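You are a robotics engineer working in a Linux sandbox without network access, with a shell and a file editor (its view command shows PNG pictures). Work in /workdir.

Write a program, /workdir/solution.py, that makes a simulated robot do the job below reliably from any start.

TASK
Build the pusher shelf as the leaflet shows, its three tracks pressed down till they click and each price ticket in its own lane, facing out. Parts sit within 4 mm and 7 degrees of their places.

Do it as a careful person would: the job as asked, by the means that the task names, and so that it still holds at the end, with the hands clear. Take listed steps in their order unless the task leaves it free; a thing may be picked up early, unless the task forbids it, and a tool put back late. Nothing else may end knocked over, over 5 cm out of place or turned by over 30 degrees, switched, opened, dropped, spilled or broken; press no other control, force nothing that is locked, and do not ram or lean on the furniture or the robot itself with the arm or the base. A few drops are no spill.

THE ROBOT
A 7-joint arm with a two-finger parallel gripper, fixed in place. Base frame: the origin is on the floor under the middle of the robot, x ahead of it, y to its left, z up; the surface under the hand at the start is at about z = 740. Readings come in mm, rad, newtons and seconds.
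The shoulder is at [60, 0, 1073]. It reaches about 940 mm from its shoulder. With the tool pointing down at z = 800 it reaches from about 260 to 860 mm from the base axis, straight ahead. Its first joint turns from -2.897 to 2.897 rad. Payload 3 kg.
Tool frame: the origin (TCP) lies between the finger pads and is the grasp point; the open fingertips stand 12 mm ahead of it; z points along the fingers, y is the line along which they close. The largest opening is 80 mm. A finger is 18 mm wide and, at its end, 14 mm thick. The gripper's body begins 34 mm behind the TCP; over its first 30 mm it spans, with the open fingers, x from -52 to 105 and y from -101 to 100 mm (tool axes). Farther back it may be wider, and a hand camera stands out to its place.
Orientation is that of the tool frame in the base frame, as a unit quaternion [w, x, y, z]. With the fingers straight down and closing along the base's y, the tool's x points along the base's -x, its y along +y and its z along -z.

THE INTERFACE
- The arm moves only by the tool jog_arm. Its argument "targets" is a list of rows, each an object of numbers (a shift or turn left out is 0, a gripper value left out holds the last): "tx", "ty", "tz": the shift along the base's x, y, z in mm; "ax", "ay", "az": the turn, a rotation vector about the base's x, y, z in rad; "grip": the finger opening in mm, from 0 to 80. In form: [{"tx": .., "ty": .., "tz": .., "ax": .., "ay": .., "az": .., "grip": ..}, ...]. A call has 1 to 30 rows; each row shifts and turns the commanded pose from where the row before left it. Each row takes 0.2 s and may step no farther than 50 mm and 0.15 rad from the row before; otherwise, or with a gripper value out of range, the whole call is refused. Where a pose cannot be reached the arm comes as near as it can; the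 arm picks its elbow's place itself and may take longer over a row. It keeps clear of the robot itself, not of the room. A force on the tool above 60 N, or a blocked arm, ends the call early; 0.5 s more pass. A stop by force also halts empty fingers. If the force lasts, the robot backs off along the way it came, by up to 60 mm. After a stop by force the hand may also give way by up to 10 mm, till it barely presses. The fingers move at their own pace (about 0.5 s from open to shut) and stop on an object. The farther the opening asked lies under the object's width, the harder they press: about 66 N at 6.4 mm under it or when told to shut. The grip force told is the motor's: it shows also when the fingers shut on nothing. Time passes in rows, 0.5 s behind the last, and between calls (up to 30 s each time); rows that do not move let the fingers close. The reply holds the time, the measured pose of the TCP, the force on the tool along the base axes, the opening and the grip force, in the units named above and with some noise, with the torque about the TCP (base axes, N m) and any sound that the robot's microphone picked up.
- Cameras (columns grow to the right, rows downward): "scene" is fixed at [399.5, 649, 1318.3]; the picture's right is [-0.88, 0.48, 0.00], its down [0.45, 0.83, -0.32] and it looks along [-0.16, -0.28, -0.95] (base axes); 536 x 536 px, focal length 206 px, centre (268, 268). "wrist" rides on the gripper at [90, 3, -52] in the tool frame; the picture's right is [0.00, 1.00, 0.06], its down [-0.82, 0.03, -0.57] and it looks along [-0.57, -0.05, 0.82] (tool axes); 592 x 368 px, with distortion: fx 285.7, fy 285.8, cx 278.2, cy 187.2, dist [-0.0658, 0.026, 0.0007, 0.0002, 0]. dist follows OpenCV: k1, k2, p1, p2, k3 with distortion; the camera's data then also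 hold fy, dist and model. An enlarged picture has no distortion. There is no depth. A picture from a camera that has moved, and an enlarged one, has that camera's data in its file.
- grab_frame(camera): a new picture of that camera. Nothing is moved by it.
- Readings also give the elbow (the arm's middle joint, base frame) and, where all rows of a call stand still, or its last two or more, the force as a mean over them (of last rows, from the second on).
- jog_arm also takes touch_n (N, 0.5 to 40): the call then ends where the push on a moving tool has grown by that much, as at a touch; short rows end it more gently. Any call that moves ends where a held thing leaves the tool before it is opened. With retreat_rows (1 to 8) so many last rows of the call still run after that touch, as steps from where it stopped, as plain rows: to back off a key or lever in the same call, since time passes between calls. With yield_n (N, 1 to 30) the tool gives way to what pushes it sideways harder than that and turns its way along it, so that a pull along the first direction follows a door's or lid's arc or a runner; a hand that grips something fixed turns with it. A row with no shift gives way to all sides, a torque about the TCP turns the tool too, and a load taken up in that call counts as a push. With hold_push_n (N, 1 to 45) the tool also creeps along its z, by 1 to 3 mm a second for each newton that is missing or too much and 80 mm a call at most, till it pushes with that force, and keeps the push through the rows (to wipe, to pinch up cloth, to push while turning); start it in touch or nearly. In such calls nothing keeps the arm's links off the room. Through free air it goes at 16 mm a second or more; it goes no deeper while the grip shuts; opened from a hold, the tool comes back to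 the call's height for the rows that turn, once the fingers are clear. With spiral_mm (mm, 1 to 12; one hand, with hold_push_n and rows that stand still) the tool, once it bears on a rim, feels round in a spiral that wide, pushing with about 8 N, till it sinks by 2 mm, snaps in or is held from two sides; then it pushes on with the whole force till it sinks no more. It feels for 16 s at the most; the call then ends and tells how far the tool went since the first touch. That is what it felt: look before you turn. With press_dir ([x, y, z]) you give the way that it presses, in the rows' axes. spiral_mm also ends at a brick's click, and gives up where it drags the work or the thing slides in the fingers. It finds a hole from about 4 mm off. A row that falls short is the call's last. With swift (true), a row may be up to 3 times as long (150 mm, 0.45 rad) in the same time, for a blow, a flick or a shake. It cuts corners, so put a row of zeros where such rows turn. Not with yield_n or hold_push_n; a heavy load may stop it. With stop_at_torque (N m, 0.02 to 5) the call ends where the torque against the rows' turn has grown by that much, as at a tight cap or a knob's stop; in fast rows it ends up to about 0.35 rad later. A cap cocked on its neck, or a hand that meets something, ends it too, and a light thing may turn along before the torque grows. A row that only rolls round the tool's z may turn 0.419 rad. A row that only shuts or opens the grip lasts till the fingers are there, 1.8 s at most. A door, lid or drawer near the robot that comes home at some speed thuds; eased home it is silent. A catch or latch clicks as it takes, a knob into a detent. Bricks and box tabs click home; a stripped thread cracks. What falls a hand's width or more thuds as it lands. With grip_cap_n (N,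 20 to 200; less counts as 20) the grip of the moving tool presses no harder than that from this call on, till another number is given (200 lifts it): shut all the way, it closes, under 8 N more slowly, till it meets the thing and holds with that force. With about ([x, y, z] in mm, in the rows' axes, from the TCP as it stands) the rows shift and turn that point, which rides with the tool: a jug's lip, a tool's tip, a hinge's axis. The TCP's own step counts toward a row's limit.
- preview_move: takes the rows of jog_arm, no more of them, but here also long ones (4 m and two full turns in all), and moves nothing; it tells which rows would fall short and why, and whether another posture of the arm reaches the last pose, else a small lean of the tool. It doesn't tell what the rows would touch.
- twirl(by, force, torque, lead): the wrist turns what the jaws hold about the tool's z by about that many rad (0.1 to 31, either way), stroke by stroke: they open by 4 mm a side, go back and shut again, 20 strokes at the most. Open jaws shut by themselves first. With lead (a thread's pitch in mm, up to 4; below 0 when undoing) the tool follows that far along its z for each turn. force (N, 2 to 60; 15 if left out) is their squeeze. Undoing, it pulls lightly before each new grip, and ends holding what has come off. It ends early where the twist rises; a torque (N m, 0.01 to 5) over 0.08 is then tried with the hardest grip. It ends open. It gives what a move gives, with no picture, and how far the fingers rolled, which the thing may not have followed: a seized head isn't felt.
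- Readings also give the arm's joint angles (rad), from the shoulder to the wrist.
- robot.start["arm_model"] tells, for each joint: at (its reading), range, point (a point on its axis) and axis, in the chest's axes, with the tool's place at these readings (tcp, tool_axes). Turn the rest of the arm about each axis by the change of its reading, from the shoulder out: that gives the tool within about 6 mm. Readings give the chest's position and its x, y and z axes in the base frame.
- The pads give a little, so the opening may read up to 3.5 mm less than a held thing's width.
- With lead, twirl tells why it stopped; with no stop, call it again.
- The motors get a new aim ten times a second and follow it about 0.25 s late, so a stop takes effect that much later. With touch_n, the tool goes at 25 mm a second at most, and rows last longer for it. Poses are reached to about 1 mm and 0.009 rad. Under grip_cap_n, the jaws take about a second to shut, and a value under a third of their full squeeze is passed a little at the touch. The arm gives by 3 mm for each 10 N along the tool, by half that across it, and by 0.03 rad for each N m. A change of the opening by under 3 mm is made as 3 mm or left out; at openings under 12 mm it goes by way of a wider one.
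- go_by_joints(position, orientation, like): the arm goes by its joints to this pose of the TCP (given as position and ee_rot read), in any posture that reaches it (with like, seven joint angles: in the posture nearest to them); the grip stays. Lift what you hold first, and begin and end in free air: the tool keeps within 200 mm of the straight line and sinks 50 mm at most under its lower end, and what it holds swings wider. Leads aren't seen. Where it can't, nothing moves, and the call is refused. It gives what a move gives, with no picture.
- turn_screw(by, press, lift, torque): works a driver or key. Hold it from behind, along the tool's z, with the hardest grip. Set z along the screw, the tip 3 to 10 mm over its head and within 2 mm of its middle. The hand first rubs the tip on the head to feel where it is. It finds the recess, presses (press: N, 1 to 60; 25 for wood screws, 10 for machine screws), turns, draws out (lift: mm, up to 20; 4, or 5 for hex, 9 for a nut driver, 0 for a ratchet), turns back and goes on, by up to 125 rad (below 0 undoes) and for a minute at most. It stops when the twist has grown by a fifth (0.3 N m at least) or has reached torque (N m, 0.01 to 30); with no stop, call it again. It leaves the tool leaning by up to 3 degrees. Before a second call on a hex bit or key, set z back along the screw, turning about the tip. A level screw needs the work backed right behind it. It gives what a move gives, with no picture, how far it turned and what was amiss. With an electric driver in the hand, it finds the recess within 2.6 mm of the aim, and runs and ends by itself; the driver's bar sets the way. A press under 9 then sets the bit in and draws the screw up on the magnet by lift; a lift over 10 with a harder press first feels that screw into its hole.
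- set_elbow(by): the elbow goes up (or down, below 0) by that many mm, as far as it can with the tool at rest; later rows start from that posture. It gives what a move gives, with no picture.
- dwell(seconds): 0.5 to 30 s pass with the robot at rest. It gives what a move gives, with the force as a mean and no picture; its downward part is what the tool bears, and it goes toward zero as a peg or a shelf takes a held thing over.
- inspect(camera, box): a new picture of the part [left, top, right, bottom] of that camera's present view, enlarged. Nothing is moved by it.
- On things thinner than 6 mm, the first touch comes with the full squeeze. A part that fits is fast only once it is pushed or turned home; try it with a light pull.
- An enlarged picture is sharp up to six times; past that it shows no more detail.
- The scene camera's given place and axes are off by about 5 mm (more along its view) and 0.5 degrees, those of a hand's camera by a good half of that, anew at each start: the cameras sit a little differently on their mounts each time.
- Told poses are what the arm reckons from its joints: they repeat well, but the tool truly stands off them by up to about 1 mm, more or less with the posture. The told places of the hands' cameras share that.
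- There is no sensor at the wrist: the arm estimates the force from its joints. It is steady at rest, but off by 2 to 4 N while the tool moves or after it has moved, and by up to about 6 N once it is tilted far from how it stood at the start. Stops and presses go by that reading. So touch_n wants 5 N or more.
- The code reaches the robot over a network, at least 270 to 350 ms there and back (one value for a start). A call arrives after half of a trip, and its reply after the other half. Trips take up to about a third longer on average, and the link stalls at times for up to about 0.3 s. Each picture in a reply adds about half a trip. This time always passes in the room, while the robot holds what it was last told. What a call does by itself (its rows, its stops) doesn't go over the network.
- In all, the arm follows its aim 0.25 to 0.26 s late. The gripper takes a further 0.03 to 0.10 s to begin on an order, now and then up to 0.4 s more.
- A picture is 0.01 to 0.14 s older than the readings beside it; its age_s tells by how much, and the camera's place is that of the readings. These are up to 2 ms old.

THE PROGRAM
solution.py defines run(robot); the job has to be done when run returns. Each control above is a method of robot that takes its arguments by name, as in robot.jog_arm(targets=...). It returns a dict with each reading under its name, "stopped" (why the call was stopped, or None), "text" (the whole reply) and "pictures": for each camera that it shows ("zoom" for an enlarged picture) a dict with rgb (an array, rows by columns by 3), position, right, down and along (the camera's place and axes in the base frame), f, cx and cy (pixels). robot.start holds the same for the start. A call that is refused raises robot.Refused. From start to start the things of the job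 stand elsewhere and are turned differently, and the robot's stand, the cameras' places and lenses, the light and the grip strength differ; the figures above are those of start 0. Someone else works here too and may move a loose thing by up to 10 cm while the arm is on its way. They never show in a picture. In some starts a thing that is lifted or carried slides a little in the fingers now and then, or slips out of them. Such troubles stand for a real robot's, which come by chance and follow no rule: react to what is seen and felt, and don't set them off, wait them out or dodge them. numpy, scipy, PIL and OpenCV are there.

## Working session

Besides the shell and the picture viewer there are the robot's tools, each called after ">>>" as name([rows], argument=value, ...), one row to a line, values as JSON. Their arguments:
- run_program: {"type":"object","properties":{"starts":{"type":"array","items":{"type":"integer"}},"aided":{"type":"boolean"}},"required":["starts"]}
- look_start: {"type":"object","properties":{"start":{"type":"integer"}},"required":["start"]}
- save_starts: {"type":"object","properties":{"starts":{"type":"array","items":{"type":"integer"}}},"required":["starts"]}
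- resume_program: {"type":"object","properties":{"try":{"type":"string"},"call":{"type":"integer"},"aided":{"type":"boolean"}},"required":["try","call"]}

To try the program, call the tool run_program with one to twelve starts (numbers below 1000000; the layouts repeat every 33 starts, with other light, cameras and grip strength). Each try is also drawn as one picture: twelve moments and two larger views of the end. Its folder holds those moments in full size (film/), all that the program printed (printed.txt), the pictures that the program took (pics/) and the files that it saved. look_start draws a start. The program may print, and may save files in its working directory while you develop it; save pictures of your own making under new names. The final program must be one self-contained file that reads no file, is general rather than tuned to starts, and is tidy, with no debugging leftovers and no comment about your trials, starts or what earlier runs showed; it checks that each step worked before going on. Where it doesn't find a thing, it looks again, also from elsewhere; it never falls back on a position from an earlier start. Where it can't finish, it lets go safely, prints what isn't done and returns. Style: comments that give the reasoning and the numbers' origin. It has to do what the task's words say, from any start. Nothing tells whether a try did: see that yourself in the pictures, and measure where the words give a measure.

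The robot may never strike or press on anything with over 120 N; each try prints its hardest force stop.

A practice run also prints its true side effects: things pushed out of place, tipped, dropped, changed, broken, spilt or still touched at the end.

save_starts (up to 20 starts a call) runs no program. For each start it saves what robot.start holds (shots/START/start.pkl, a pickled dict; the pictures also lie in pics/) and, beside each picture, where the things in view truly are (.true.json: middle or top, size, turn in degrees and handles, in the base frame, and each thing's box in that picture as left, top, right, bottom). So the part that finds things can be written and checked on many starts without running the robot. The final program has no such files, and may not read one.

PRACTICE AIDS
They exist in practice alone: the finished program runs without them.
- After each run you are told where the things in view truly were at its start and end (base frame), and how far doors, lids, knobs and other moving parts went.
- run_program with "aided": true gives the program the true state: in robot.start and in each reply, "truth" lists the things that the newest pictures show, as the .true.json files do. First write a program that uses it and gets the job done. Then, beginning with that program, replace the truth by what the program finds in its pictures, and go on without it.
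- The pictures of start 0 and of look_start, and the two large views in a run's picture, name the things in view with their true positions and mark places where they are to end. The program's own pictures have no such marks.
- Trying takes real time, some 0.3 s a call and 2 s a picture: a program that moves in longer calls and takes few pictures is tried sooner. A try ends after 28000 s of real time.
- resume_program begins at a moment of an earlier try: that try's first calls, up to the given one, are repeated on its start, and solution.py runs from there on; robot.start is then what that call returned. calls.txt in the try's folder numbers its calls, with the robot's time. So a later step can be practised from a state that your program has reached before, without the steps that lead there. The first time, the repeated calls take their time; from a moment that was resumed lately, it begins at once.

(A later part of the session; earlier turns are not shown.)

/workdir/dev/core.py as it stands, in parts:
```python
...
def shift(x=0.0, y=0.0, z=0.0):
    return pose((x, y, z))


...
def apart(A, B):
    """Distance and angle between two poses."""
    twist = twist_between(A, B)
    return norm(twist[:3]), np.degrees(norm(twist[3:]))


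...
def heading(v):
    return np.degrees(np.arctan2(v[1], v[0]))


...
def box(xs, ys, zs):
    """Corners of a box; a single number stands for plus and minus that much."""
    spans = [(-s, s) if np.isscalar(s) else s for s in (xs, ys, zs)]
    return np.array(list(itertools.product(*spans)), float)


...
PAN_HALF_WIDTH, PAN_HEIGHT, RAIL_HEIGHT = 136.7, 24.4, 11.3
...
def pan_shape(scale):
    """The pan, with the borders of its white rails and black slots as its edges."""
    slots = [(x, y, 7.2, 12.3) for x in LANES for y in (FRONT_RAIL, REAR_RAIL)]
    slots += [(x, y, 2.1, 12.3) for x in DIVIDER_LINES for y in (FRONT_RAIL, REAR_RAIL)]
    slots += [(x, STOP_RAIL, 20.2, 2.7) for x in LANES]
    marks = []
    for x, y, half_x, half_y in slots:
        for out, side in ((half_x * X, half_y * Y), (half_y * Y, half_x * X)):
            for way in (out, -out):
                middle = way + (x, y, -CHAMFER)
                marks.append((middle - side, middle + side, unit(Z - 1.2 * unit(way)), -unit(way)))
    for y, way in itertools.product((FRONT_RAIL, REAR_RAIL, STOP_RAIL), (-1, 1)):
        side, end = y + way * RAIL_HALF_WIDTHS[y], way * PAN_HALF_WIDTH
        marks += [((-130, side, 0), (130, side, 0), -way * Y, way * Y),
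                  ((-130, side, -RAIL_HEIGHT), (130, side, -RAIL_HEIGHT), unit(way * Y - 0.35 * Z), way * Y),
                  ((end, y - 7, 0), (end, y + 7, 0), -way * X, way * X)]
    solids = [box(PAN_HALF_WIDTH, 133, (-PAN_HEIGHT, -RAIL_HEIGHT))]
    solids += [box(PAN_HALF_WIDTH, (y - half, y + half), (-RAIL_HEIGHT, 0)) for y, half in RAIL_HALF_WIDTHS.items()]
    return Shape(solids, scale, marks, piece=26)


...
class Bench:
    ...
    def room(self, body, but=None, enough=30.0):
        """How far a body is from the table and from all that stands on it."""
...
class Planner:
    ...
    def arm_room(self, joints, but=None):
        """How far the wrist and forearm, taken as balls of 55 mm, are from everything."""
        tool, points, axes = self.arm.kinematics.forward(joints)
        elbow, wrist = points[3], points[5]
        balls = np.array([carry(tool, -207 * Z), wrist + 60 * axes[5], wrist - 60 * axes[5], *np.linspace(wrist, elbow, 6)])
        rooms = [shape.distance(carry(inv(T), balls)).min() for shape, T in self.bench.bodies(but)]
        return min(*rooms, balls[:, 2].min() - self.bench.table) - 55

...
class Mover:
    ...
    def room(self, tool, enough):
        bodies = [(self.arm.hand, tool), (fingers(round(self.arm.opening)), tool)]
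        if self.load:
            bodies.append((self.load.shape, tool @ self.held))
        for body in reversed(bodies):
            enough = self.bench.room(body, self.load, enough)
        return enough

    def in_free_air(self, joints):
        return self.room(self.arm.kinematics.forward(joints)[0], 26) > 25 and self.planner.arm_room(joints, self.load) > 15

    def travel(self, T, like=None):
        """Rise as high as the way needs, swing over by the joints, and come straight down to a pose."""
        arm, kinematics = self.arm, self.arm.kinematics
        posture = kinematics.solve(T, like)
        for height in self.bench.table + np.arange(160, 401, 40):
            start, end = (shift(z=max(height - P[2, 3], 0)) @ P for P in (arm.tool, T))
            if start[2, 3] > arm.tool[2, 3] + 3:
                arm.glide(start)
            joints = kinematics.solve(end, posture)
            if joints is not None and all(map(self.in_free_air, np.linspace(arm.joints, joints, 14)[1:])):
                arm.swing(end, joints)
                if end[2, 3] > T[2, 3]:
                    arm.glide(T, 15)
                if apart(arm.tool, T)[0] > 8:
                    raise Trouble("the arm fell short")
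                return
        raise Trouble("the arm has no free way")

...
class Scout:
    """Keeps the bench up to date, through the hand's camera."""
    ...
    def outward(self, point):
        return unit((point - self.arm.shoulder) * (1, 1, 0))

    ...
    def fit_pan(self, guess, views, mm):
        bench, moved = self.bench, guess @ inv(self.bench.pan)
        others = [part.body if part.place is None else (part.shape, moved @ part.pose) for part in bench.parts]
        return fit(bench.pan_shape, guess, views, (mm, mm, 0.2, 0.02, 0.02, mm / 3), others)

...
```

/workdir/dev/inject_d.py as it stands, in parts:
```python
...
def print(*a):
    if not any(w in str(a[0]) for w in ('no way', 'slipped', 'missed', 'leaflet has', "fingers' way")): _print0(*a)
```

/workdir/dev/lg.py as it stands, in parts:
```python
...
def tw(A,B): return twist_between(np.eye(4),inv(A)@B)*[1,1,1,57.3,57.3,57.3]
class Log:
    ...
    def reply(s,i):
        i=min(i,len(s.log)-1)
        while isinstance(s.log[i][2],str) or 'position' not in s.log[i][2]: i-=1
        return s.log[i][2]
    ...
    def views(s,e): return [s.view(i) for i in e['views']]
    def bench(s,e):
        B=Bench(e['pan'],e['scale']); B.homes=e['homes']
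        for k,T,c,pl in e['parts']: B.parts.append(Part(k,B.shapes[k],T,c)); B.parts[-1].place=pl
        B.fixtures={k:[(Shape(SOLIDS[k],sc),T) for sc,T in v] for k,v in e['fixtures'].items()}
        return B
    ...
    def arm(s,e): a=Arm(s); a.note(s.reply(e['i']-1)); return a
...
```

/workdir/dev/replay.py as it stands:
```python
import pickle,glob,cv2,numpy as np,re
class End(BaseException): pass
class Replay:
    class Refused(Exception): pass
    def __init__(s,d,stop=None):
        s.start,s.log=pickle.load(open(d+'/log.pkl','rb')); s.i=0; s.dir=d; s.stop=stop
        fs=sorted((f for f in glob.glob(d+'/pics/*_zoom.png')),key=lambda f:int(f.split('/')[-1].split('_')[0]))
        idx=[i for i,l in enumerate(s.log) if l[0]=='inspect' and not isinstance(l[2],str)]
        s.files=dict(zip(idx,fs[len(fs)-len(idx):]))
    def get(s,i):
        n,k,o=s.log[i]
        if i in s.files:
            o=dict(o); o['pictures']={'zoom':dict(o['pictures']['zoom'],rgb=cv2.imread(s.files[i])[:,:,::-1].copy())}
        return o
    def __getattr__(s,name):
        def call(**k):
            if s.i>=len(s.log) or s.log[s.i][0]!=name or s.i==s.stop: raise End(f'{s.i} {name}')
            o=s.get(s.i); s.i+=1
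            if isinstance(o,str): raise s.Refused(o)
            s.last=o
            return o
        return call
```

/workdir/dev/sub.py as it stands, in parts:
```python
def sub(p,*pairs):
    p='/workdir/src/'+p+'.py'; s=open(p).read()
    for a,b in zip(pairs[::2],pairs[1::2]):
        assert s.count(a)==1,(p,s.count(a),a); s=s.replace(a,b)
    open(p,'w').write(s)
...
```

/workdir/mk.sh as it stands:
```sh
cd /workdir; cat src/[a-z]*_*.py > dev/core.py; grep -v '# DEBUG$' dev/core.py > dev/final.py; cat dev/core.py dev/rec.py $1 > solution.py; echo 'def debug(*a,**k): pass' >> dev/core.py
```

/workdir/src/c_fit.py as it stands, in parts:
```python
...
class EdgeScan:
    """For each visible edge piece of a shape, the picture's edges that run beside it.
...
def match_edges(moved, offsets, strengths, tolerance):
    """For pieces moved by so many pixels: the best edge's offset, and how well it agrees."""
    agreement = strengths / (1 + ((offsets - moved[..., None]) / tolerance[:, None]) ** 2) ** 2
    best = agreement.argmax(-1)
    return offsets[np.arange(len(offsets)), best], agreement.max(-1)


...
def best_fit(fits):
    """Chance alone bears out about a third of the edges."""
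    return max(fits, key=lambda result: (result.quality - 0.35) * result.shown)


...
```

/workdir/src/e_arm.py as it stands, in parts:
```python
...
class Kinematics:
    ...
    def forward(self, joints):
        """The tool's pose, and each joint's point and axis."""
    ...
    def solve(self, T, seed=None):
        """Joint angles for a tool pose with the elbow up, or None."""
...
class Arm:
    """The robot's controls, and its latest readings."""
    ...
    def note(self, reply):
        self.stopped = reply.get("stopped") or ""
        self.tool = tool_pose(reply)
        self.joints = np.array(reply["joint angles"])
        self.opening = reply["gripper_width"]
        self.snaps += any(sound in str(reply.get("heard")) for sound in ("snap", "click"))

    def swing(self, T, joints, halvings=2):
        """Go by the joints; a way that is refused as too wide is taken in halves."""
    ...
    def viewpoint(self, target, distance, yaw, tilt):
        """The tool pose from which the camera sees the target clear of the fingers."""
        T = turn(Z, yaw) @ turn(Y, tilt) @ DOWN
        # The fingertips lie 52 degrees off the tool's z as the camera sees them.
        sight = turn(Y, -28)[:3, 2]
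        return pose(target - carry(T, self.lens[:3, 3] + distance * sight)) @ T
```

```bash
cd /workdir; cat src/f_plan.py; cat dev/sub.py; cat dev/lg.py | head -80
```

```text
# ----------------------------------------------------------------------------
# What is known to be on the table
# ----------------------------------------------------------------------------

class Part:
    def __init__(self, kind, shape, T, colour=""):
        self.kind, self.shape, self.pose = kind, shape, T
        self.colour = colour    # of a ticket
        self.place = None       # the number of its place on the pan, once it has been seen to sit there
        self.clicked = False
        self.tried = []         # the legs of its way so far
        self.dragged = []       # where it has lain before a drag, and where that was to take it

    @property
    def body(self):
        return self.shape, self.pose

    @property
    def centre(self):
        return carry(self.pose, self.shape.centre)

    def __str__(self):
        return f"{self.colour} {self.kind}".strip()


class Bench:
    def __init__(self, pan, scale):
        self.set_kit(pan, scale)
        self.parts = []
        self.fixtures = {"leaflet": [], "rack": [], "holder": []}
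        self.homes = {kind: [] for kind in PLACES}     # how parts sat in the slots that they came in

    def set_kit(self, pan, scale):
        self.pan, self.scale = pan, scale
        self.table = pan[2, 3] - scale * PAN_HEIGHT
        self.pan_shape = pan_shape(scale)
        self.shapes = {kind: Shape(solids, scale) for kind, solids in SOLIDS.items()}

    def of_kind(self, kind):
        return [part for part in self.parts if part.kind == kind]

    def on(self, T, x, y, z):
        """A frame within the pan or a fixture, given in the kit's measures."""
        return T @ pose(self.scale * np.array([x, y, z]))

    def place(self, kind, number):
        return self.on(self.pan, *PLACES[kind][number])

    def slots(self, kind):
        fixture, places = SLOTS[kind]
        return [self.on(T, x, 0, SEAT) for _, T in self.fixtures[fixture] for x in places]

    def in_slot(self, part):
        """Whether a part stands in a slot, be it one that it came in or one that it is meant for."""
        slots = self.slots(part.kind) + [self.place(part.kind, number) for number in range(len(PLACES[part.kind]))]
        return angle(part.pose[:3, 2], Z) < LEAN + 3 and min(apart(part.pose, T)[0] for T in slots) < 6

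    def move_pan(self, seen):
        T = pose((*seen[:2, 3], self.pan[2, 3])) @ turn(Z, heading(seen[:, 0]))
        for part in self.parts:
            if part.place is not None:
                part.pose = T @ inv(self.pan) @ part.pose
        self.pan = T

    def bodies(self, but=None):
        return [(self.pan_shape, self.pan), *itertools.chain(*self.fixtures.values()),
                *(part.body for part in self.parts if part is not but)]

    def room(self, body, but=None, enough=30.0):
        """How far a body is from the table and from all that stands on it."""
        enough = min(enough, carry(body[1], body[0].corners)[:, 2].min() - self.table)
        for other in self.bodies(but):
            if enough > -4:
                enough = gap(body, other, enough)
        return enough


# ----------------------------------------------------------------------------
# Grasps, and planning how a part gets to its place
# ----------------------------------------------------------------------------

PAD = 3.0       # the middle of the pads lies so far ahead of the TCP
WAY_OUT = 48.0  # the fingers' length: so far from a part they are clear of it


class Grasp:
    """A tool pose in a part's frame, the width held there, how far the pads reach over the part, and its cost."""

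    def __init__(self, T, width, depth, cost=0.0):
        self.pose, self.width, self.depth, self.cost = T, width, depth, cost

    @property
    def opening(self):
        """4 mm of play each side; under 12 mm the jaws would go by way of a wider opening."""
        return min(max(self.width + 8, 14), 80)


@functools.lru_cache(None)
def grasps_for(kind, scale):
    """All ways to hold a part.

    The tool may lean about the line along which it closes without tilting the
    part. That extends its reach, and turns a part that lies on its side upright:
    it leans 45 degrees one way to take it, and 45 the other way to set it down.
    """
    grasps = []

    def add(on_face, pointing, closing, width, depth, cost, leans=(12, 24, 36, 45, 54)):
        """Come in through a face of the part, till the pads' foremost corner is `depth` past it."""
        for lean, side in itertools.product([0, *leans, *np.negative(leans)], (1, -1)):
            corner = 9 * (abs(np.cos(np.radians(lean))) + abs(np.sin(np.radians(lean))))
            pad = scale * np.array(on_face, float) + (depth - corner) * pointing
            y, z = side * closing, turn(closing, lean)[:3, :3] @ pointing
            # The pads' rounded corners squeeze a thin edge out.
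            risk = abs(lean) * max(8 - depth, 0) / 15
            grasps.append(Grasp(pose(pad - PAD * z, np.column_stack([np.cross(y, z), y, z])), scale * width, depth, cost + risk))

    top = SOLIDS[kind][0][:, 2].max()
    if kind == "track":
        for y in (0, 20, -20, 40, -40, -60, -85):
            # Between the rails the fingertips can reach below the bar, over a rail they can't.
            add((0, y, top), -Z, X, 28, scale * top + 4, abs(y) / 50)
            add((0, y, top), -Z, X, 28, scale * top - 2, abs(y) / 50 + 1)
        add((0, SOCKET_Y, SOCKET_TOP), -Z, X, 28, 19, 1.5)
        # Only the socket and the pegs can be held along the track, as it takes to roll it over.
        for x in (0, 6, -6):
            add((x, SOCKET_Y, SOCKET_TOP), -Z, Y, 19.2, scale * (SOCKET_TOP - BAR_TOP) - 1.5, 2 + abs(x) / 20,
                (10, 20, 30, 38, 45, 52, 60, 75, 90))
        for side in (1, -1):
            add((0, 75 * side, -TAB), Z, Y, 24, scale * TAB - 1.5, 2)
            add((0, 30 * side, 0), Z, X, 28, scale * top, 1)
            for y in (0, 42, -45):
                add((14 * side, y, top / 2), -side * X, Z, top, 19, abs(y) / 50)
                add((14 * side, y, top / 2), -side * X, Z, top, 13, abs(y) / 50 + 1)
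            add((14 * side, -75, (top - TAB) / 2), -side * X, Z, top + TAB, 21, 2)
            add((14 * side, 73, (SOCKET_TOP - TAB) / 2), -side * X, Z, SOCKET_TOP + TAB, 21, 2)
    elif kind == "divider":
        # Its top falls by 0.21 to the rear, so its weight acts 10 mm ahead of its middle.
        for y in (-10, -35, 15, -60, 40, -85, 85):
            add((0, y, min(top, top - 0.21 * (y + 60))), -Z, X, 4, 21, abs(y + 10) / 30)
        add((0, 30, 0), Z, X, 4, 19, 2)
        # Lying flat it can only be taken from edge to edge, where it is low enough for the jaws.
        for y, side, depth in itertools.product((-20, 15, 45, 75), (1, -1), (4 * scale - 1, 11)):
            low, high = -TAB * (y == 75), top - 0.21 * (y + 55)
            add((2 * side, y, (low + high) / 2), -side * X, unit(Z + 0.1 * Y), high - low, depth, 5 - depth / 4 + abs(y) / 25,
                (12, 24, 30, 36, 45, 54) if depth == 11 else (12,))
        # A tab has parallel edges, and serves better to lift it off the table.
        for y, side in itertools.product((75, -75), (1, -1)):
            add((2 * side, y, -11.5), -side * X, Y, 24, 4 * scale - 1, 3.5 + y / 75, (12,))
    else:
        width, thickness, _ = np.ptp(SOLIDS[kind][0], axis=0)
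        # Held by its narrow sides, under the rounded corners, a plate faces the hand's camera.
        add((0, 0, top), -Z, X, width, {"paddle": 28, "stop": 25, "ticket": 20}[kind], 0)
        add((0, 0, top), -Z, Y, thickness, 16, 3)
        add((0, 0, 0), Z, X, width, 18, 2)
        for side in (1, -1):
            # Over a flat top the hand can lean by 31 degrees to its camera's side, and by 49 to the other.
            for depth, z in itertools.product(scale * thickness + np.array([-1, 8]), (0.2 * top, 0.5 * top, 0.72 * top)):
                add((0, side * thickness / 2, z), -side * Y, X, width, depth, 2.5 - depth / 8 + abs(z / top - 0.6), (12, 23, 29, 41, 45, 48, 55))
            for x in (0, 12, -12):
                add((x, side * thickness / 2, (top - TAB) / 2), -side * Y, Z, top + TAB, scale * thickness - 1, 3, (12, 24))
            add((side * width / 2, 0, top / 2), -side * X, Y, thickness, 18, 3)
            add((side * width / 2, 0, (top - TAB) / 2), -side * X, Z, top + TAB, 32, 3)
    return [grasp for grasp in grasps if grasp.width < 76]


# A pose in which a part can be put down: its cost, and whether it goes into a slot there.
Station = collections.namedtuple("Station", "pose cost slotted")
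# One move of a part: the grasp, the tool's pose and opening to take it, and where it goes.
Leg = collections.namedtuple("Leg", "grasp tool opening station")


def laid(shape, T, point):
    """The pose with T's axes that has the shape's centre over the point, and its lowest corner level with it."""
    x, y, _ = carry(T, shape.centre)
    return pose(point - np.array([x, y, carry(T, shape.corners)[:, 2].min()])) @ T


def righted(T, up):
    """The pose turned about the middle of its tabs till the direction `up` is vertical."""
    return turn(np.cross(up, Z), angle(up, Z), carry(T, -TAB / 2 * Z)) @ T


def levelled(tool, share):
    """The tool pose with that share of the tilt of its closing line taken out, and the angle of that."""
    degrees = share * (90 - angle(tool[:3, 1], Z))
    return turn(np.cross(Z, tool[:3, 1]), degrees, carry(tool, PAD * Z)) @ tool, abs(degrees)


class Planner:
    LEG_COST = 6.0      # as much as leaning the tool by 52 degrees at both ends
    MOST_TILT = 68.0    # beyond this the wrist is too near the table

    def __init__(self, arm, bench):
        self.arm, self.bench = arm, bench

    def arm_room(self, joints, but=None):
        """How far the wrist and forearm, taken as balls of 55 mm, are from everything."""
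        tool, points, axes = self.arm.kinematics.forward(joints)
        elbow, wrist = points[3], points[5]
        balls = np.array([carry(tool, -207 * Z), wrist + 60 * axes[5], wrist - 60 * axes[5], *np.linspace(wrist, elbow, 6)])
        rooms = [shape.distance(carry(inv(T), balls)).min() for shape, T in self.bench.bodies(but)]
        return min(*rooms, balls[:, 2].min() - self.bench.table) - 55

    def strain(self, part, T, tool, opening):
        """What it costs to have the hand round the part at pose T; infinite where it can't be.

        Nothing on the table overhangs, so where the hand has room it can also
        come straight down and go straight up.
        """
        kinematics = self.arm.kinematics
        finger_room = self.bench.room((fingers(round(opening)), shift(z=1.5) @ tool), part, 5)     # the last of the way is felt
        if finger_room < 0.3:
            return np.inf
        hand_room = self.bench.room((self.arm.hand, tool), part, gap((self.arm.hand, tool), (part.shape, T), 12))
        joints = kinematics.solve(tool) if hand_room > 2.5 else None
        drawn_back = shift(z=70) @ tool @ shift(z=-WAY_OUT * on_end(part.kind, T))
        if joints is None or self.arm_room(joints, part) < 8 or kinematics.solve(drawn_back, joints) is None:
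            return np.inf
        # Rows don't lead the arm into a posture with its shoulder or its forearm twisted far round.
        wrung = max(abs(joints[2]) - 0.5, 0) + max(abs(joints[4]) - 1.5, 0)
        slack = min((joints - kinematics.low).min(), (kinematics.high - joints).min())
        return (5 - finger_room) / 4 + (12 - hand_room) / 4 + 8 * max(0, 0.25 - slack) + 20 * wrung

    def stands(self):
        """Poses of a divider on its tall end, leaning on a fitted one, with a track to catch its foot.

        Only there are its faces and its edges both upright, so only there can
        the grasp change from the one to the other.
        """
        bench = self.bench
        props = [part.pose for part in bench.of_kind("divider") if part.place is not None]
        for prop, yaw, facing in itertools.product(props, (90, -90), (90, -90)):
            # The track is 28 mm from the prop, which makes a lean of 15 degrees.
            foot = bench.on(bench.on(prop, 0, -75, 0.3) @ turn(Z, yaw), 0, -24, 0)
            if abs(carry(inv(bench.pan), foot[:3, 3])[0]) < bench.scale * DIVIDER_LINES[-1]:
                yield bench.on(foot @ turn(X, -13) @ turn(Z, facing) @ turn(X, 90), 0, 105, -33)

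    def rests(self, part):
        """Stations at which a part can be put down, to take it anew."""
        bench, shape, kind = self.bench, part.shape, part.kind
        lies = {"track": [turn(Y, 90), turn(Y, -90), turn(Y, 0), turn(X, 4) @ turn(Y, 180)],
                "divider": [turn(Y, 90), turn(Y, -90)]}.get(kind, [turn(X, 90), turn(X, -90)])
        rack, supports = bench.fixtures["rack"][0][1], []
        if kind in ("track", "divider"):
            # They bridge both rails; pegs stand on the flats between the slots.
            supports += [bench.on(rack, x, 0, SEAT) for x in (182, 238)]
            supports += [bench.on(bench.pan, x, MIDWAY, 0) for x in (-107, -61, -23, 23, 61, 107) if kind == "track"]
            yaws = (0, 180, 25, -25, 155, -155)
        else:
            # Plates lie on a single rail or bar, where the fingers reach past them.
            supports += [bench.on(rack, x, y, SEAT) for x in (50, 150, 250) for y in (-75, 75)]
            supports += [bench.on(track.pose, 0, -40, BAR_TOP) for track in bench.of_kind("track") if kind == "paddle"]
            yaws = range(0, 360, 30)
        stations = [Station(laid(shape, T @ turn(Z, yaw) @ lie, T[:3, 3]), 1, False)
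                    for T in supports for yaw in yaws for lie in lies if yaw % 180 == 0 or abs(lie[2, 2]) < 0.5]
        if kind == "divider":
            # One that stands is never laid down, as it is so hard to raise.
            stations = [] if bench.in_slot(part) else stations + [Station(T, 3, False) for T in self.stands()]
        return stations + [Station(T @ turn(Z, yaw), 0.5, True) for T in bench.homes[kind] for yaw in (0, 180)]

    def is_free(self, part, station):
        """Whether the part has room there; on a flat top it needs some to spare."""
        if station.slotted:
            return self.bench.room((part.shape.bare, shift(z=3) @ station.pose), part, 1) > -1
        return self.bench.room((part.shape, shift(z=7) @ station.pose), part, 6) > (0.5 if on_end(part.kind, station.pose) else 5)

    def next_leg(self, part, goals):
        """The first leg of the part's cheapest way to one of the goals, or None.

        A table holds what it costs to have the hand at each station with each
        grasp. It starts from hopeful guesses, and only the entries on the way
        that looks cheapest are worked out, until that way stands.
        """
        grasps = grasps_for(part.kind, self.bench.scale)
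        # The first rows are the part where it is. If it leans, the jaws may also come
        # in more level and wider open, and right it as they shut.
        shares = (0, 0.5, 1)
        stations = [Station(part.pose, 0, False)] * len(shares) + goals + self.rests(part)
        first_goal, first_rest = len(shares), len(shares) + len(goals)
        tools = np.array([station.pose for station in stations])[:, None] @ [grasp.pose for grasp in grasps]
        askew = np.zeros(tools.shape[:2])
        for (row, share), column in itertools.product(enumerate(shares), range(len(grasps))):
            tools[row, column], askew[row, column] = levelled(tools[row, column], share)
        openings = [grasp.opening for grasp in grasps] + 30 * np.tan(np.radians(np.minimum(askew, 80)))
        tilts = np.degrees(np.arccos(np.clip(-tools[..., 2, 2], -1, 1)))
        lowest = (tools[..., 2, :3] @ self.arm.hand.corners.T).min(-1) + tools[..., 2, 3]
        costs = (tilts / 30) ** 2 + 3 * (askew > 1) + askew / 8
        costs[(tilts > self.MOST_TILT) | (askew > 52) | (openings > 80) | (lowest < self.bench.table + 2)] = np.inf
        grasp_costs = self.LEG_COST + np.array([grasp.cost for grasp in grasps])
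        station_costs = np.array([station.cost for station in stations], float)
        # What has been tried before and led here is less likely to work than it seemed.
        for leg in part.tried:
            costs[:first_goal] += 3 * (norm(tools[:first_goal, :, :3, 3] - leg.tool[:3, 3]) < 6) * (
                abs(tools[:first_goal, :, :3, 1] @ leg.tool[:3, 1]) > 0.9) * (tools[:first_goal, :, :3, 2] @ leg.tool[:3, 2] > 0.99)
            station_costs[first_rest:] += [2 * (max(apart(leg.station.pose, rest.pose)) < 10) for rest in stations[first_rest:]]
        checked = np.zeros(costs.shape, bool)
        while True:
            way = cheapest_way(costs, grasp_costs, station_costs, first_goal, first_rest)
            if not way:
                return None
            unchecked = [entry for entry in way if not checked[entry]]
            if not unchecked:
                self.way = [(r, stations[r], grasps[c], tools[r, c], costs[r, c]) for r, c in way]  # DEBUG
                return Leg(grasps[way[0][1]], tools[way[0]], openings[way[0]], stations[way[1][0]])
            for row, column in sorted(unchecked):
                if row >= first_goal and not checked[row].any() and not self.is_free(part, stations[row]):
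                    costs[row] = np.inf
                    break
                checked[row, column] = True
                costs[row, column] += self.strain(part, stations[row].pose, tools[row, column], openings[row, column])
                if costs[row, column] == np.inf:
                    break

    def drags(self, part):
        """(cost, way) for the level ways along which a part can slide to where the jaws get round it."""
        bench, shape = self.bench, part.shape
        # The table is known to reach as far as the things on it stand.
        edges = ConvexHull(np.vstack([carry(T, other.corners)[:, :2] for other, T in bench.bodies(part)] + [part.centre[:2]])).equations
        face = max([*part.pose[:3, :3].T, *-part.pose[:3, :3].T], key=lambda axis: axis[2])
        flat = righted(part.pose, face)
        lengthwise = heading(part.pose[:3, :3] @ SLOT_AXES[part.kind])
        for degrees in range(0, 360, 30):
            for length in range(10, 131, 10):
                way = length * turn(Z, lengthwise + degrees)[:3, 0]
                T, (x, y, _) = pose(way) @ part.pose, part.centre + way
                if bench.room((shape, shift(z=2.5) @ T), part, 0) < -1 or max(edges @ (x, y, 1)) > 25:
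                    break
                if length in (20, 50, 90, 130):
                    fallen = laid(shape, flat, (x, y, bench.table))
                    T = fallen if bench.room((shape, shift(z=1) @ fallen), part, 0) > -0.5 else T
                    grasps = (grasp for grasp in grasps_for(part.kind, bench.scale) if angle((T @ grasp.pose)[:3, 2], -Z) < 28)
                    strains = (self.strain(part, T, T @ grasp.pose, min(grasp.opening + 8, 84)) for grasp in grasps)
                    # The more grasps there are, the less it matters how it comes to lie.
                    count = len(list(itertools.islice(filter(np.isfinite, strains), 8)))
                    if count:
                        yield length / 30 + 4 / count + 4 * sum(norm(part.centre + way - spot) < 20 for spot in part.dragged), way

    def next_drag(self, part):
        """The pose of the shut fingers on a part that can't be grasped, and the way to draw it; or None."""
        tools = []
        for along in (0, 0.4, -0.4):
            spot = carry(part.pose, part.shape.centre + along * part.shape.radius * SLOT_AXES[part.kind])
            for yaw, lean in itertools.product(range(0, 360, 30), (0, 18, -18, -35)):
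                tool = pose(spot) @ turn(Z, heading(self.bench.pan[:, 0]) + yaw) @ turn(Y, -lean) @ shift(z=12) @ DOWN
                while gap((fingers(0), tool), part.body, 1) < 0:
                    tool = shift(z=1.5) @ tool
                if (strain := self.strain(part, part.pose, tool, 0)) < np.inf:
                    tools.append((strain + 4 * abs(along) + abs(lean) / 15, tool))
        tools.sort(key=lambda entry: entry[0])
        for _, way in sorted(self.drags(part) if tools else [], key=lambda entry: entry[0]):
            for _, tool in tools:
                steps = map(pose, np.linspace(way, 0 * way, int(norm(way) / 15), endpoint=False))
                if all(self.strain(part, step @ part.pose, step @ tool, 0) < np.inf for step in steps):
                    return tool, way
        return None


def cheapest_way(costs, grasp_costs, station_costs, first_goal, first_rest):
    """The (station, grasp) entries at which a part is taken and put down in turn, in four legs at most."""
    to_go = np.full(len(costs), np.inf)
    to_go[first_goal:first_rest] = station_costs[first_goal:first_rest]
    steps = []
    for _ in range(4):
        putting = costs + to_go[:, None]
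        taking = costs + putting.min(0) + grasp_costs
        to_go[first_rest:] = taking[first_rest:].min(1) + station_costs[first_rest:]
        steps.append((taking, putting))
    row, way = taking[:first_goal].min(1).argmin(), []
    while taking[row].min() < np.inf and not first_goal <= row < first_rest:
        taking, putting = steps.pop()
        column = taking[row].argmin()
        way += [(row, column), (putting[:, column].argmin(), column)]
        row = way[-1][0]
    return way
def sub(p,*pairs):
    p='/workdir/src/'+p+'.py'; s=open(p).read()
    for a,b in zip(pairs[::2],pairs[1::2]):
        assert s.count(a)==1,(p,s.count(a),a); s=s.replace(a,b)
    open(p,'w').write(s)
def between(p,a,b,new):
    p='/workdir/src/'+p+'.py'; s=open(p).read(); assert s.count(a)==1,(p,a); i=s.index(a); j=s.index(b,i+1) if b else len(s)
    open(p,'w').write(s[:i]+new+s[j:])
import sys,pickle,glob,collections,time,numpy as np; sys.path.insert(0,'dev')
import core as S
from core import *
from replay import Replay
from viz import *
np.set_printoptions(precision=1,suppress=True,linewidth=190)
def tw(A,B): return twist_between(np.eye(4),inv(A)@B)*[1,1,1,57.3,57.3,57.3]
class Log:
    def __init__(s,d):
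        if '/' not in d: a,b=d.split(':'); d=f'runs/{int(a):03d}_start{b}'
        s.dir=d; s.R=Replay(d); s.log=s.R.log; s.start=s.R.start; s.ev=pickle.load(open(d+'/ev.pkl','rb')); s.mount=s.ev[-1]['mount']; s.light=1
        e=[e for e in s.ev if e['name']=='leaflet'][0]; g=[e for e in s.ev if e['name']=='guess'][-1]
        s.light=light_on(e['pan'],e['scale'],[s.view(i) for i in range(g['i'],e['i']) if s.log[i][0]=='inspect'][:8])
    def reply(s,i):
        i=min(i,len(s.log)-1)
        while isinstance(s.log[i][2],str) or 'position' not in s.log[i][2]: i-=1
        return s.log[i][2]
    def tool(s,i): r=s.reply(i); return tool_pose(r),r['gripper_width']
    def view(s,i):
        T,w=s.tool(i)
        return View(s.R.get(i)['pictures']['zoom'],s.mount,[(fingers(round(w)),T)],s.light)
    def views(s,e): return [s.view(i) for i in e['views']]
    def bench(s,e):
        B=Bench(e['pan'],e['scale']); B.homes=e['homes']
        for k,T,c,pl in e['parts']: B.parts.append(Part(k,B.shapes[k],T,c)); B.parts[-1].place=pl
        B.fixtures={k:[(Shape(SOLIDS[k],sc),T) for sc,T in v] for k,v in e['fixtures'].items()}
        return B
    def part(s,B,e):
        c=e['spot'] if 'spot' in e else e.get('prior',e.get('T'))[:3,3]
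        return min([p for p in B.parts if p.kind==(e.get('kind') or e['load'] or e['part'].split()[-1])],key=lambda p:norm(((p.centre if 'spot' in e else p.pose[:3,3])-c)[:2]))
    def arm(s,e): a=Arm(s); a.note(s.reply(e['i']-1)); return a
def wayd(pl): return ' '.join('%s%.0f:%.0f>%.0f(%.0f)'%('~' if 0<a[0]<3 else '',a[2].width,angle(a[3][:3,2],-Z),angle(b[3][:3,2],-Z),a[4]+b[4]) for a,b in zip(pl.way[::2],pl.way[1::2]))
def why(pl):
    C=collections.Counter(); orig=Planner.strain
    def strain(part,T,tool,opening):
        r=orig(pl,part,T,tool,opening); K=pl.arm.kinematics; B=pl.bench
        w='start' if T is part.pose else 'flat' if abs(T[2,2])<.5 and (part.kind!='divider' or abs(T[2,1])<.5) else 'stand' if abs(T[2,2])<.5 else 'pan' if norm(T[:3,3]-B.pan[:3,3])<175 else 'slot'
        if r<np.inf: y='ok'
        elif B.room((fingers(round(opening)),tool),part,5)<.3: y='fing'
        elif gap((pl.arm.hand,tool),(part.shape,T),3)<2: y='self'
        elif B.room((pl.arm.hand,tool),part,12)<2.5: y='hand'
        elif K.solve(tool) is None: y='ik'
        elif pl.arm_room(K.solve(tool),part)<8: y='arm'
        else: y='lift'
        C[w+'-'+y]+=1; return r
    pl.strain=strain; return C
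```

```bash
cd /workdir; cat > /tmp/q.py <<'E'
import sys; sys.path.insert(0,'dev')
from lg import *
np.set_printoptions(precision=2)
L=Log(sys.argv[1])
print(L.start['arm_model']['range'])
last=None
for i,(n,a,r) in enumerate([l[:3] for l in L.log]):
    if isinstance(r,dict) and 'joint angles' in r and n!='inspect':
        q=np.array(r['joint angles'])
        if abs(q[2])>1.0 or (last is not None and abs(last[2])>1.0):
            print(i,n[:4],q,np.round(r['position']),(r.get('stopped') or '')[:40])
        last=q
E
python /tmp/q.py 18:213 | head -24; python /tmp/q.py 18:215 | head -30
```

```text
[[-2.86234, 2.86234], [-1.72788, 1.72788], [-2.86234, 2.86234], [0.10472, 3.03687], [-2.86234, 2.86234], [-0.57596, 3.12414], [-3.64774, 2.07694]]
112 go_b [-0.43  0.33  1.41  2.22 -0.39  0.86 -3.49] [372. 439. 988.] 
114 jog_ [-0.43  0.33  1.41  2.22 -0.39  0.86 -3.48] [372. 439. 988.] 
115 go_b [0.39 0.32 0.11 2.28 0.83 1.35 0.48] [350. 320. 890.] 
321 go_b [ 1.74  0.46 -1.3   1.99  0.56  1.06  1.92] [ 556.  314. 1023.] 
323 go_b [ 0.67  0.01 -0.11  2.18  0.04  1.    0.7 ] [ 502.  285. 1024.] 
518 jog_ [-0.64 -0.46  1.11  2.76  0.87  0.86 -2.44] [382. 157. 908.] 
520 jog_ [-1.45 -0.19  1.98  2.76  0.9   0.49 -2.48] [382. 158. 824.] 
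521 jog_ [-1.46 -0.21  1.98  2.75  0.9   0.5  -2.49] [383. 157. 824.] 
522 jog_ [-1.51 -0.25  2.06  2.73  0.99  0.52 -2.55] [382. 159. 815.] stopped in row 9: the force on the tool 
523 jog_ [-1.56 -0.3   2.12  2.72  1.07  0.52 -2.62] [381. 158. 806.] stopped in row 6: it sank and bears agai
524 jog_ [-1.56 -0.3   2.12  2.72  1.07  0.52 -2.62] [381. 158. 806.] 
525 jog_ [-0.8  -0.15  1.29  2.79  0.72  0.54 -2.35] [381. 158. 854.] 
526 jog_ [-0.64 -0.35  1.13  2.77  0.82  0.74 -2.4 ] [382. 158. 890.] 
527 go_b [ 0.69 -0.35  0.01  2.53  0.01  1.05  0.09] [ 363.  261. 1030.] 
557 jog_ [-0.72  0.77  1.39  2.76 -1.35  0.77 -1.9 ] [253. 286. 820.] 
559 jog_ [-0.63  0.78  1.28  2.73 -1.43  0.75 -1.85] [255. 286. 800.] 
560 jog_ [-0.63  0.78  1.27  2.74 -1.45  0.74 -1.84] [254. 285. 798.] 
561 jog_ [-0.56  0.81  1.19  2.71 -1.5   0.73 -1.81] [254. 287. 783.] 
562 jog_ [-0.57  0.81  1.19  2.71 -1.5   0.73 -1.81] [254. 287. 783.] 
563 jog_ [-0.75  0.75  1.43  2.77 -1.32  0.77 -1.92] [254. 286. 829.] 
564 jog_ [-0.98  0.81  1.75  2.8  -1.12  0.92 -2.03] [254. 286. 890.] 
565 jog_ [-1.06  0.89  1.9   2.79 -1.02  1.04 -2.07] [254. 285. 929.] 
566 jog_ [-1.1   0.96  2.03  2.76 -0.94  1.16 -2.09] [254. 286. 969.] 
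[[-2.86234, 2.86234], [-1.72788, 1.72788], [-2.86234, 2.86234], [0.10472, 3.03687], [-2.86234, 2.86234], [-0.57596, 3.12414], [-3.64774, 2.07694]]
73 go_b [-0.7   0.2   1.51  2.29 -0.24  0.81 -3.5 ] [421. 377. 987.] 
75 jog_ [-0.7   0.2   1.51  2.29 -0.24  0.81 -3.5 ] [421. 377. 987.] 
76 go_b [ 0.4   0.09  0.11  2.48  0.79  0.97 -2.46] [384. 280. 898.] 
238 go_b [-0.4   0.55  1.38  2.02 -0.59  1.05 -3.49] [ 440.  440. 1018.] 
240 go_b [0.64 0.02 0.21 2.18 0.04 0.98 0.79] [ 405.  400. 1018.] 
267 go_b [ 1.8   0.34 -1.17  2.02  0.43  1.    1.97] [ 497.  387. 1017.] 
269 go_b [ 0.8   0.03 -0.09  2.17  0.04  0.98  0.65] [ 462.  346. 1018.] 
450 go_b [ 1.87 -0.58 -1.01  2.62 -0.6   0.9  -3.43] [321. 315. 990.] 
452 go_b [ 0.88 -0.47 -0.01  2.76  0.04  0.89  0.8 ] [285. 274. 991.] 
528 go_b [ 1.25  0.43 -1.04  2.    0.51  0.94  1.96] [631. 176. 981.] 
530 go_b [ 0.3   0.12 -0.02  2.16  0.05  0.91  0.68] [581. 156. 981.] 
```

```bash
cd /workdir; cat > /tmp/q.py <<'E'
import sys; sys.path.insert(0,'dev')
from lg import *
np.set_printoptions(precision=2)
L=Log('18:213')
for i in list(range(553,572)):
    if i>=len(L.log): break
    n,a,r=L.log[i][:3]
    if isinstance(r,dict) and 'joint angles' in r and n!='inspect':
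        print(i,n[:4],np.array(r['joint angles']),np.round(r['position']),np.round(r['elbow']),(r.get('stopped') or '')[:40])
e=[e for e in L.ev if e['name']=='haul'][-1]
print(e['i'],e['pan'][:3,3],heading(e['pan'][:,0]))
B=L.bench(L.ev[-1]); A=Arm(L); A.note(L.reply(566)); M=Mover(A,B); K=A.kinematics
sc=Scout(M); t=B.pan[:3,3]; out=sc.outward(t)
T=A.viewpoint(t,360,heading(out),5); q=K.solve(T); print(q)
def show(a,b):
    for j in np.linspace(a,b,8):
        F=K.forward(j)[0]; print(j,F[:3,3].round(),round(M.room(F,100)),round(M.planner.arm_room(j)))
show(A.joints,q)
E
python /tmp/q.py
```

```text
553 jog_ [-0.19  0.46 -0.01  2.35 -0.06  0.33 -1.04] [556. -98. 778.] [ 269.  -41. 1320.] 
555 jog_ [-0.19  0.41 -0.    2.36 -0.06  0.37 -1.04] [556. -98. 796.] [ 257.  -39. 1331.] 
556 jog_ [-0.38  0.01  0.46  2.79 -0.01  0.34 -3.57] [438.  33. 847.] [ 145.    6. 1388.] 
557 jog_ [-0.72  0.77  1.39  2.76 -1.35  0.77 -1.9 ] [253. 286. 820.] [ 287.  -91. 1289.] 
559 jog_ [-0.63  0.78  1.28  2.73 -1.43  0.75 -1.85] [255. 286. 800.] [ 299.  -77. 1281.] 
560 jog_ [-0.63  0.78  1.27  2.74 -1.45  0.74 -1.84] [254. 285. 798.] [ 299.  -77. 1281.] 
561 jog_ [-0.56  0.81  1.19  2.71 -1.5   0.73 -1.81] [254. 287. 783.] [ 311.  -69. 1270.] 
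562 jog_ [-0.57  0.81  1.19  2.71 -1.5   0.73 -1.81] [254. 287. 783.] [ 311.  -69. 1270.] 
563 jog_ [-0.75  0.75  1.43  2.77 -1.32  0.77 -1.92] [254. 286. 829.] [ 279.  -92. 1297.] 
564 jog_ [-0.98  0.81  1.75  2.8  -1.12  0.92 -2.03] [254. 286. 890.] [ 250. -137. 1300.] 
565 jog_ [-1.06  0.89  1.9   2.79 -1.02  1.04 -2.07] [254. 285. 929.] [ 240. -162. 1292.] 
566 jog_ [-1.1   0.96  2.03  2.76 -0.94  1.16 -2.09] [254. 286. 969.] [ 234. -179. 1283.] 
567 jog_ [-1.11  1.02  2.13  2.72 -0.85  1.28 -2.11] [ 254.  285. 1010.] [ 231. -190. 1276.] 
568 jog_ [-1.12  1.04  2.23  2.66 -0.78  1.37 -2.13] [ 254.  285. 1050.] [ 227. -194. 1276.] 
569 jog_ [-1.1   1.06  2.29  2.58 -0.72  1.46 -2.14] [ 254.  286. 1090.] [ 228. -194. 1275.] 
570 jog_ [-1.09  1.05  2.36  2.49 -0.65  1.54 -2.15] [ 254.  286. 1130.] [ 226. -190. 1281.] 
571 jog_ [-1.09  1.05  2.36  2.49 -0.65  1.54 -2.15] [ 254.  286. 1130.] [ 226. -190. 1281.] 
556 [413.66 291.14 755.36] -54.08312298909922
[ 0.7  -0.35  0.    2.54  0.    1.04  0.01]
[-1.1   0.96  2.03  2.76 -0.94  1.16 -2.09] [254. 285. 970.] 100 277
[-0.84  0.78  1.74  2.73 -0.8   1.15 -1.79] [217. 266. 890.] 52 187
[-0.59  0.59  1.45  2.7  -0.67  1.13 -1.49] [208. 230. 838.] 10 121
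[-0.33  0.4   1.16  2.67 -0.53  1.11 -1.19] [229. 198. 819.] -15 84
[-0.07  0.21  0.87  2.63 -0.4   1.09 -0.89] [270. 186. 831.] 4 95
[ 0.19  0.02  0.58  2.6  -0.27  1.08 -0.59] [315. 197. 875.] 15 148
[ 0.44 -0.17  0.29  2.57 -0.13  1.06 -0.29] [349. 226. 944.] 68 238
[ 0.7  -0.35  0.    2.54  0.    1.04  0.01] [ 365.  258. 1030.] 100 337
```

```bash
cd /workdir; cat > /tmp/t_pan.py <<'E'
import sys; sys.path.insert(0,'dev')
from lg import *
np.set_printoptions(precision=2)
for d in sys.argv[1:]:
    L=Log(d); out=[]
    for n,e in enumerate(L.ev):
        if e['name']=='pan' and 'views' in e:
            B=L.bench(e); sc=Scout(Mover(L.arm(e),B)); views=L.views(e)
            r=[]
            for off in ((0,0),(5,-4),(-6,3)):
                best=best_fit(sc.fit_pan(B.pan@shift(*off),views,mm) for mm in (2,10)); r.append(best)
            sp=max(apart(a.pose,r[0].pose)[0] for a in r)
            out.append('%d:%.0f(%.1f,%.1f)%s'%(n,100*r[0].quality,*tw(L.ev[8]['pan'],r[0].pose)[:2],'!%.0f'%sp if sp>.7 else ''))
    print(d,' '.join(out[:2]+['..']+out[-9:]))
E
python /tmp/t_pan.py 18:212 18:214 18:216
cat > /tmp/e.py <<'E'
from sub import *
sub('b_models','''    """The pan, with the borders of its white rails and black slots as its edges."""
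''','''    """The pan, with its outline and the borders of its white rails and black slots as its edges.

    Each of these marks has two ends, the side from which it shows, and the side on which it is dark.
    """
''','''    solids = [box(PAN_HALF_WIDTH, 133, (-PAN_HEIGHT, -RAIL_HEIGHT))]
''','''    for out, reach, top, (first, last) in ((-Y, 133.2, 0, (-130, 130)), (Y, 129.5, -RAIL_HEIGHT, (-130, 130)),
                                           (X, PAN_HALF_WIDTH, -RAIL_HEIGHT, (-30, 72)), (-X, PAN_HALF_WIDTH, -RAIL_HEIGHT, (-72, 30))):
        ends = reach * out + np.outer((first, last), np.cross(Z, out))
        marks += [(*ends + top * Z, -out, -out), (*ends - PAN_HEIGHT * Z, out, -out)]
    solids = [box(PAN_HALF_WIDTH, (-133, 129.5), (-PAN_HEIGHT, -RAIL_HEIGHT))]
''')
sub('g_move','''            joints = kinematics.solve(end, posture)
            if joints is not None and all(map(self.in_free_air, np.linspace(arm.joints, joints, 14)[1:])):
                arm.swing(end, joints)
''','''            joints = kinematics.solve(end, posture)
            if joints is not None and (stops := self.stops_before(joints)) is not None:
                for stop in stops:
                    arm.swing(kinematics.forward(stop)[0], stop)
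                arm.swing(end, joints)
''','''    def travel(self, T, like=None):
''','''    def stops_before(self, joints):
        """The postures by way of which the arm swings through free air to the given one, or None."""
        now = self.arm.joints
        # A twisted shoulder dips the hand as it unwinds, unless the upper arm stands upright and the hand is held high.
        uprights = [np.array([q[0], 0, q[2], 2, 0, np.pi - 2, q[6]]) for q in (now, joints) if abs(q[2]) > 0.6]
        for stops in ([], uprights):
            ends = [now, *stops, joints]
            if all(self.in_free_air(q) for a, b in zip(ends, ends[1:]) for q in np.linspace(a, b, 14)[1:]):
                return stops
        return None

    def travel(self, T, like=None):
''')
E
cd dev; PYTHONPATH=. python /tmp/e.py; cd ..; sh mk.sh; python /tmp/t_pan.py 18:212 18:214 18:216
```

```text
18:212 20:91(0.3,-0.2) 28:93(-0.0,-0.2) .. 151:87(-0.2,-0.3) 162:88(-0.1,-0.2) 172:70(-0.1,-0.1)!6 173:56(0.3,0.7)!7 186:33(-0.9,-0.3)!9 187:1(-87.9,1.2)!8 189:59(0.6,-1.7)!8 198:61(-0.1,0.3)!8 211:73(0.0,-1.7)!11
18:214 22:75(0.1,-0.3) 35:75(0.0,-0.2) .. 166:41(-0.5,-0.8)!8 167:56(-0.5,1.3)!2 179:28(0.6,1.0)!9 180:27(-87.9,1.0)!11 182:65(-0.8,0.7)!5 193:40(2.3,12.3)!14 194:34(91.9,-1.9)!10 196:56(1.6,0.9)!6 205:57(-0.0,0.9)!7
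18:216 20:82(0.1,-0.0) 28:83(-0.1,0.1) .. 117:87(-0.3,0.1) 127:86(0.1,0.0) 138:84(-0.1,-0.1) 149:84(-0.1,0.0) 159:65(1.3,-0.0)!2 160:62(0.8,0.2)!6 173:50(0.9,0.7)!10 185:50(-0.5,0.3)!9 197:66(-0.2,0.8)!10
18:212 20:91(0.3,-0.1) 28:92(-0.0,-0.1) .. 151:85(-0.1,-0.1) 162:83(0.4,0.2) 172:85(0.0,0.4) 173:70(0.5,0.5) 186:69(0.1,0.3)!1 187:30(-84.8,0.8)!6 189:60(0.7,0.6)!1 198:68(-0.1,0.2)!5 211:54(-1.9,-0.3)!9
18:214 22:72(0.1,-0.2) 35:72(0.0,-0.1) .. 166:53(-0.8,0.8)!2 167:64(1.3,1.4)!2 179:57(1.1,1.2)!2 180:36(-91.3,1.1)!6 182:57(0.1,1.2)!1 193:55(1.4,0.7)!2 194:29(91.9,-1.9)!10 196:64(0.3,1.1)!2 205:55(-0.0,0.8)!7
18:216 20:80(0.2,-0.0) 28:81(-0.1,0.1) .. 117:84(-0.2,0.2) 127:80(0.1,0.1) 138:79(0.1,0.1) 149:78(0.3,0.5) 159:70(0.3,0.8)!2 160:70(-1.2,0.5)!2 173:62(-1.5,0.2)!2 185:57(-0.5,0.2)!1 197:66(-0.2,0.8)!10
```

```bash
cd /workdir; cat dev/viz.py | head -40; cat > /tmp/v.py <<'E'
import sys; sys.path.insert(0,'dev')
from lg import *
import cv2
L=Log(sys.argv[1]); e=L.ev[int(sys.argv[2])]
B=L.bench(e); sc=Scout(Mover(L.arm(e),B)); views=L.views(e)
best=best_fit(sc.fit_pan(B.pan,views,mm) for mm in (2,10))
ims=[]
for v in views:
    s=EdgeScan(B.pan_shape,best.pose,v,0,[p.body for p in B.parts])
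    z=np.zeros(len(s.middle)); off,ag=match_edges(z,s.offsets,s.strengths,z+1.7)
    im=cv2.resize(v.rgb.astype(np.uint8),None,fx=2,fy=2,interpolation=cv2.INTER_CUBIC)
    for p,a,g in zip(s.pixel,s.across,ag):
        t=np.array([a[1],-a[0]])*5; c=2*p+.5
        cv2.line(im,tuple((c-t).round().astype(int).tolist()),tuple((c+t).round().astype(int).tolist()),(0,255,0) if g>.5 else (255,0,255),1)
    ims.append(im[60:700,220:980])
cv2.imwrite('/tmp/a.png',np.hstack(ims)[...,::-1])
E
python /tmp/v.py 18:216 173
```

```text
import cv2,numpy as np
def overlay(S,view,items,k=2,crop=None,others=()):
    im=cv2.resize(view.rgb[:,:,::-1].astype('u1'),None,fx=k,fy=k,interpolation=cv2.INTER_CUBIC)
    allp=[]
    for it in items:
        shape,T=it[:2]; col=it[2] if len(it)>2 else (0,255,0)
        e,w=S.visible_edges(shape,T,view.eye)
        if not len(e): continue
        ok=view.sees((e[:,0]+e[:,1])/2,others)
        for a,b in zip(view.project(.85*e[ok,0]+.15*e[ok,1]),view.project(.85*e[ok,1]+.15*e[ok,0])):
            if min(a.min(),b.min())<-2000: continue
            cv2.line(im,tuple((((a+.5)*k-.5)*16).astype(int).tolist()),tuple((((b+.5)*k-.5)*16).astype(int).tolist()),col,1,cv2.LINE_AA,4); allp+=[a*k,b*k]
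    if crop and allp:
        lo=np.maximum(np.min(allp,0)-crop,0).astype(int); hi=(np.max(allp,0)+crop).astype(int); im=im[lo[1]:hi[1],lo[0]:hi[0]]
    return im[::-1,::-1].copy()
def grid(ims,cols,w,h,out,labels=None):
    o=[]
    for n,i in enumerate(ims):
        s=min(w/i.shape[1],h/i.shape[0]); i=cv2.resize(i,(max(1,int(i.shape[1]*s)),max(1,int(i.shape[0]*s))),interpolation=cv2.INTER_AREA if s<1 else cv2.INTER_CUBIC)
        if i.ndim==2: i=np.dstack([i]*3)
        i=np.pad(i,((0,h-i.shape[0]),(0,w-i.shape[1]),(0,0)))
        if labels: cv2.putText(i,str(labels[n]),(3,14),0,.5,(0,0,0),3); cv2.putText(i,str(labels[n]),(3,14),0,.5,(0,255,255),1)
        o.append(i)
    while len(o)%cols: o.append(o[0]*0)
    cv2.imwrite(out,np.vstack([np.hstack(o[i:i+cols]) for i in range(0,len(o),cols)]))
```

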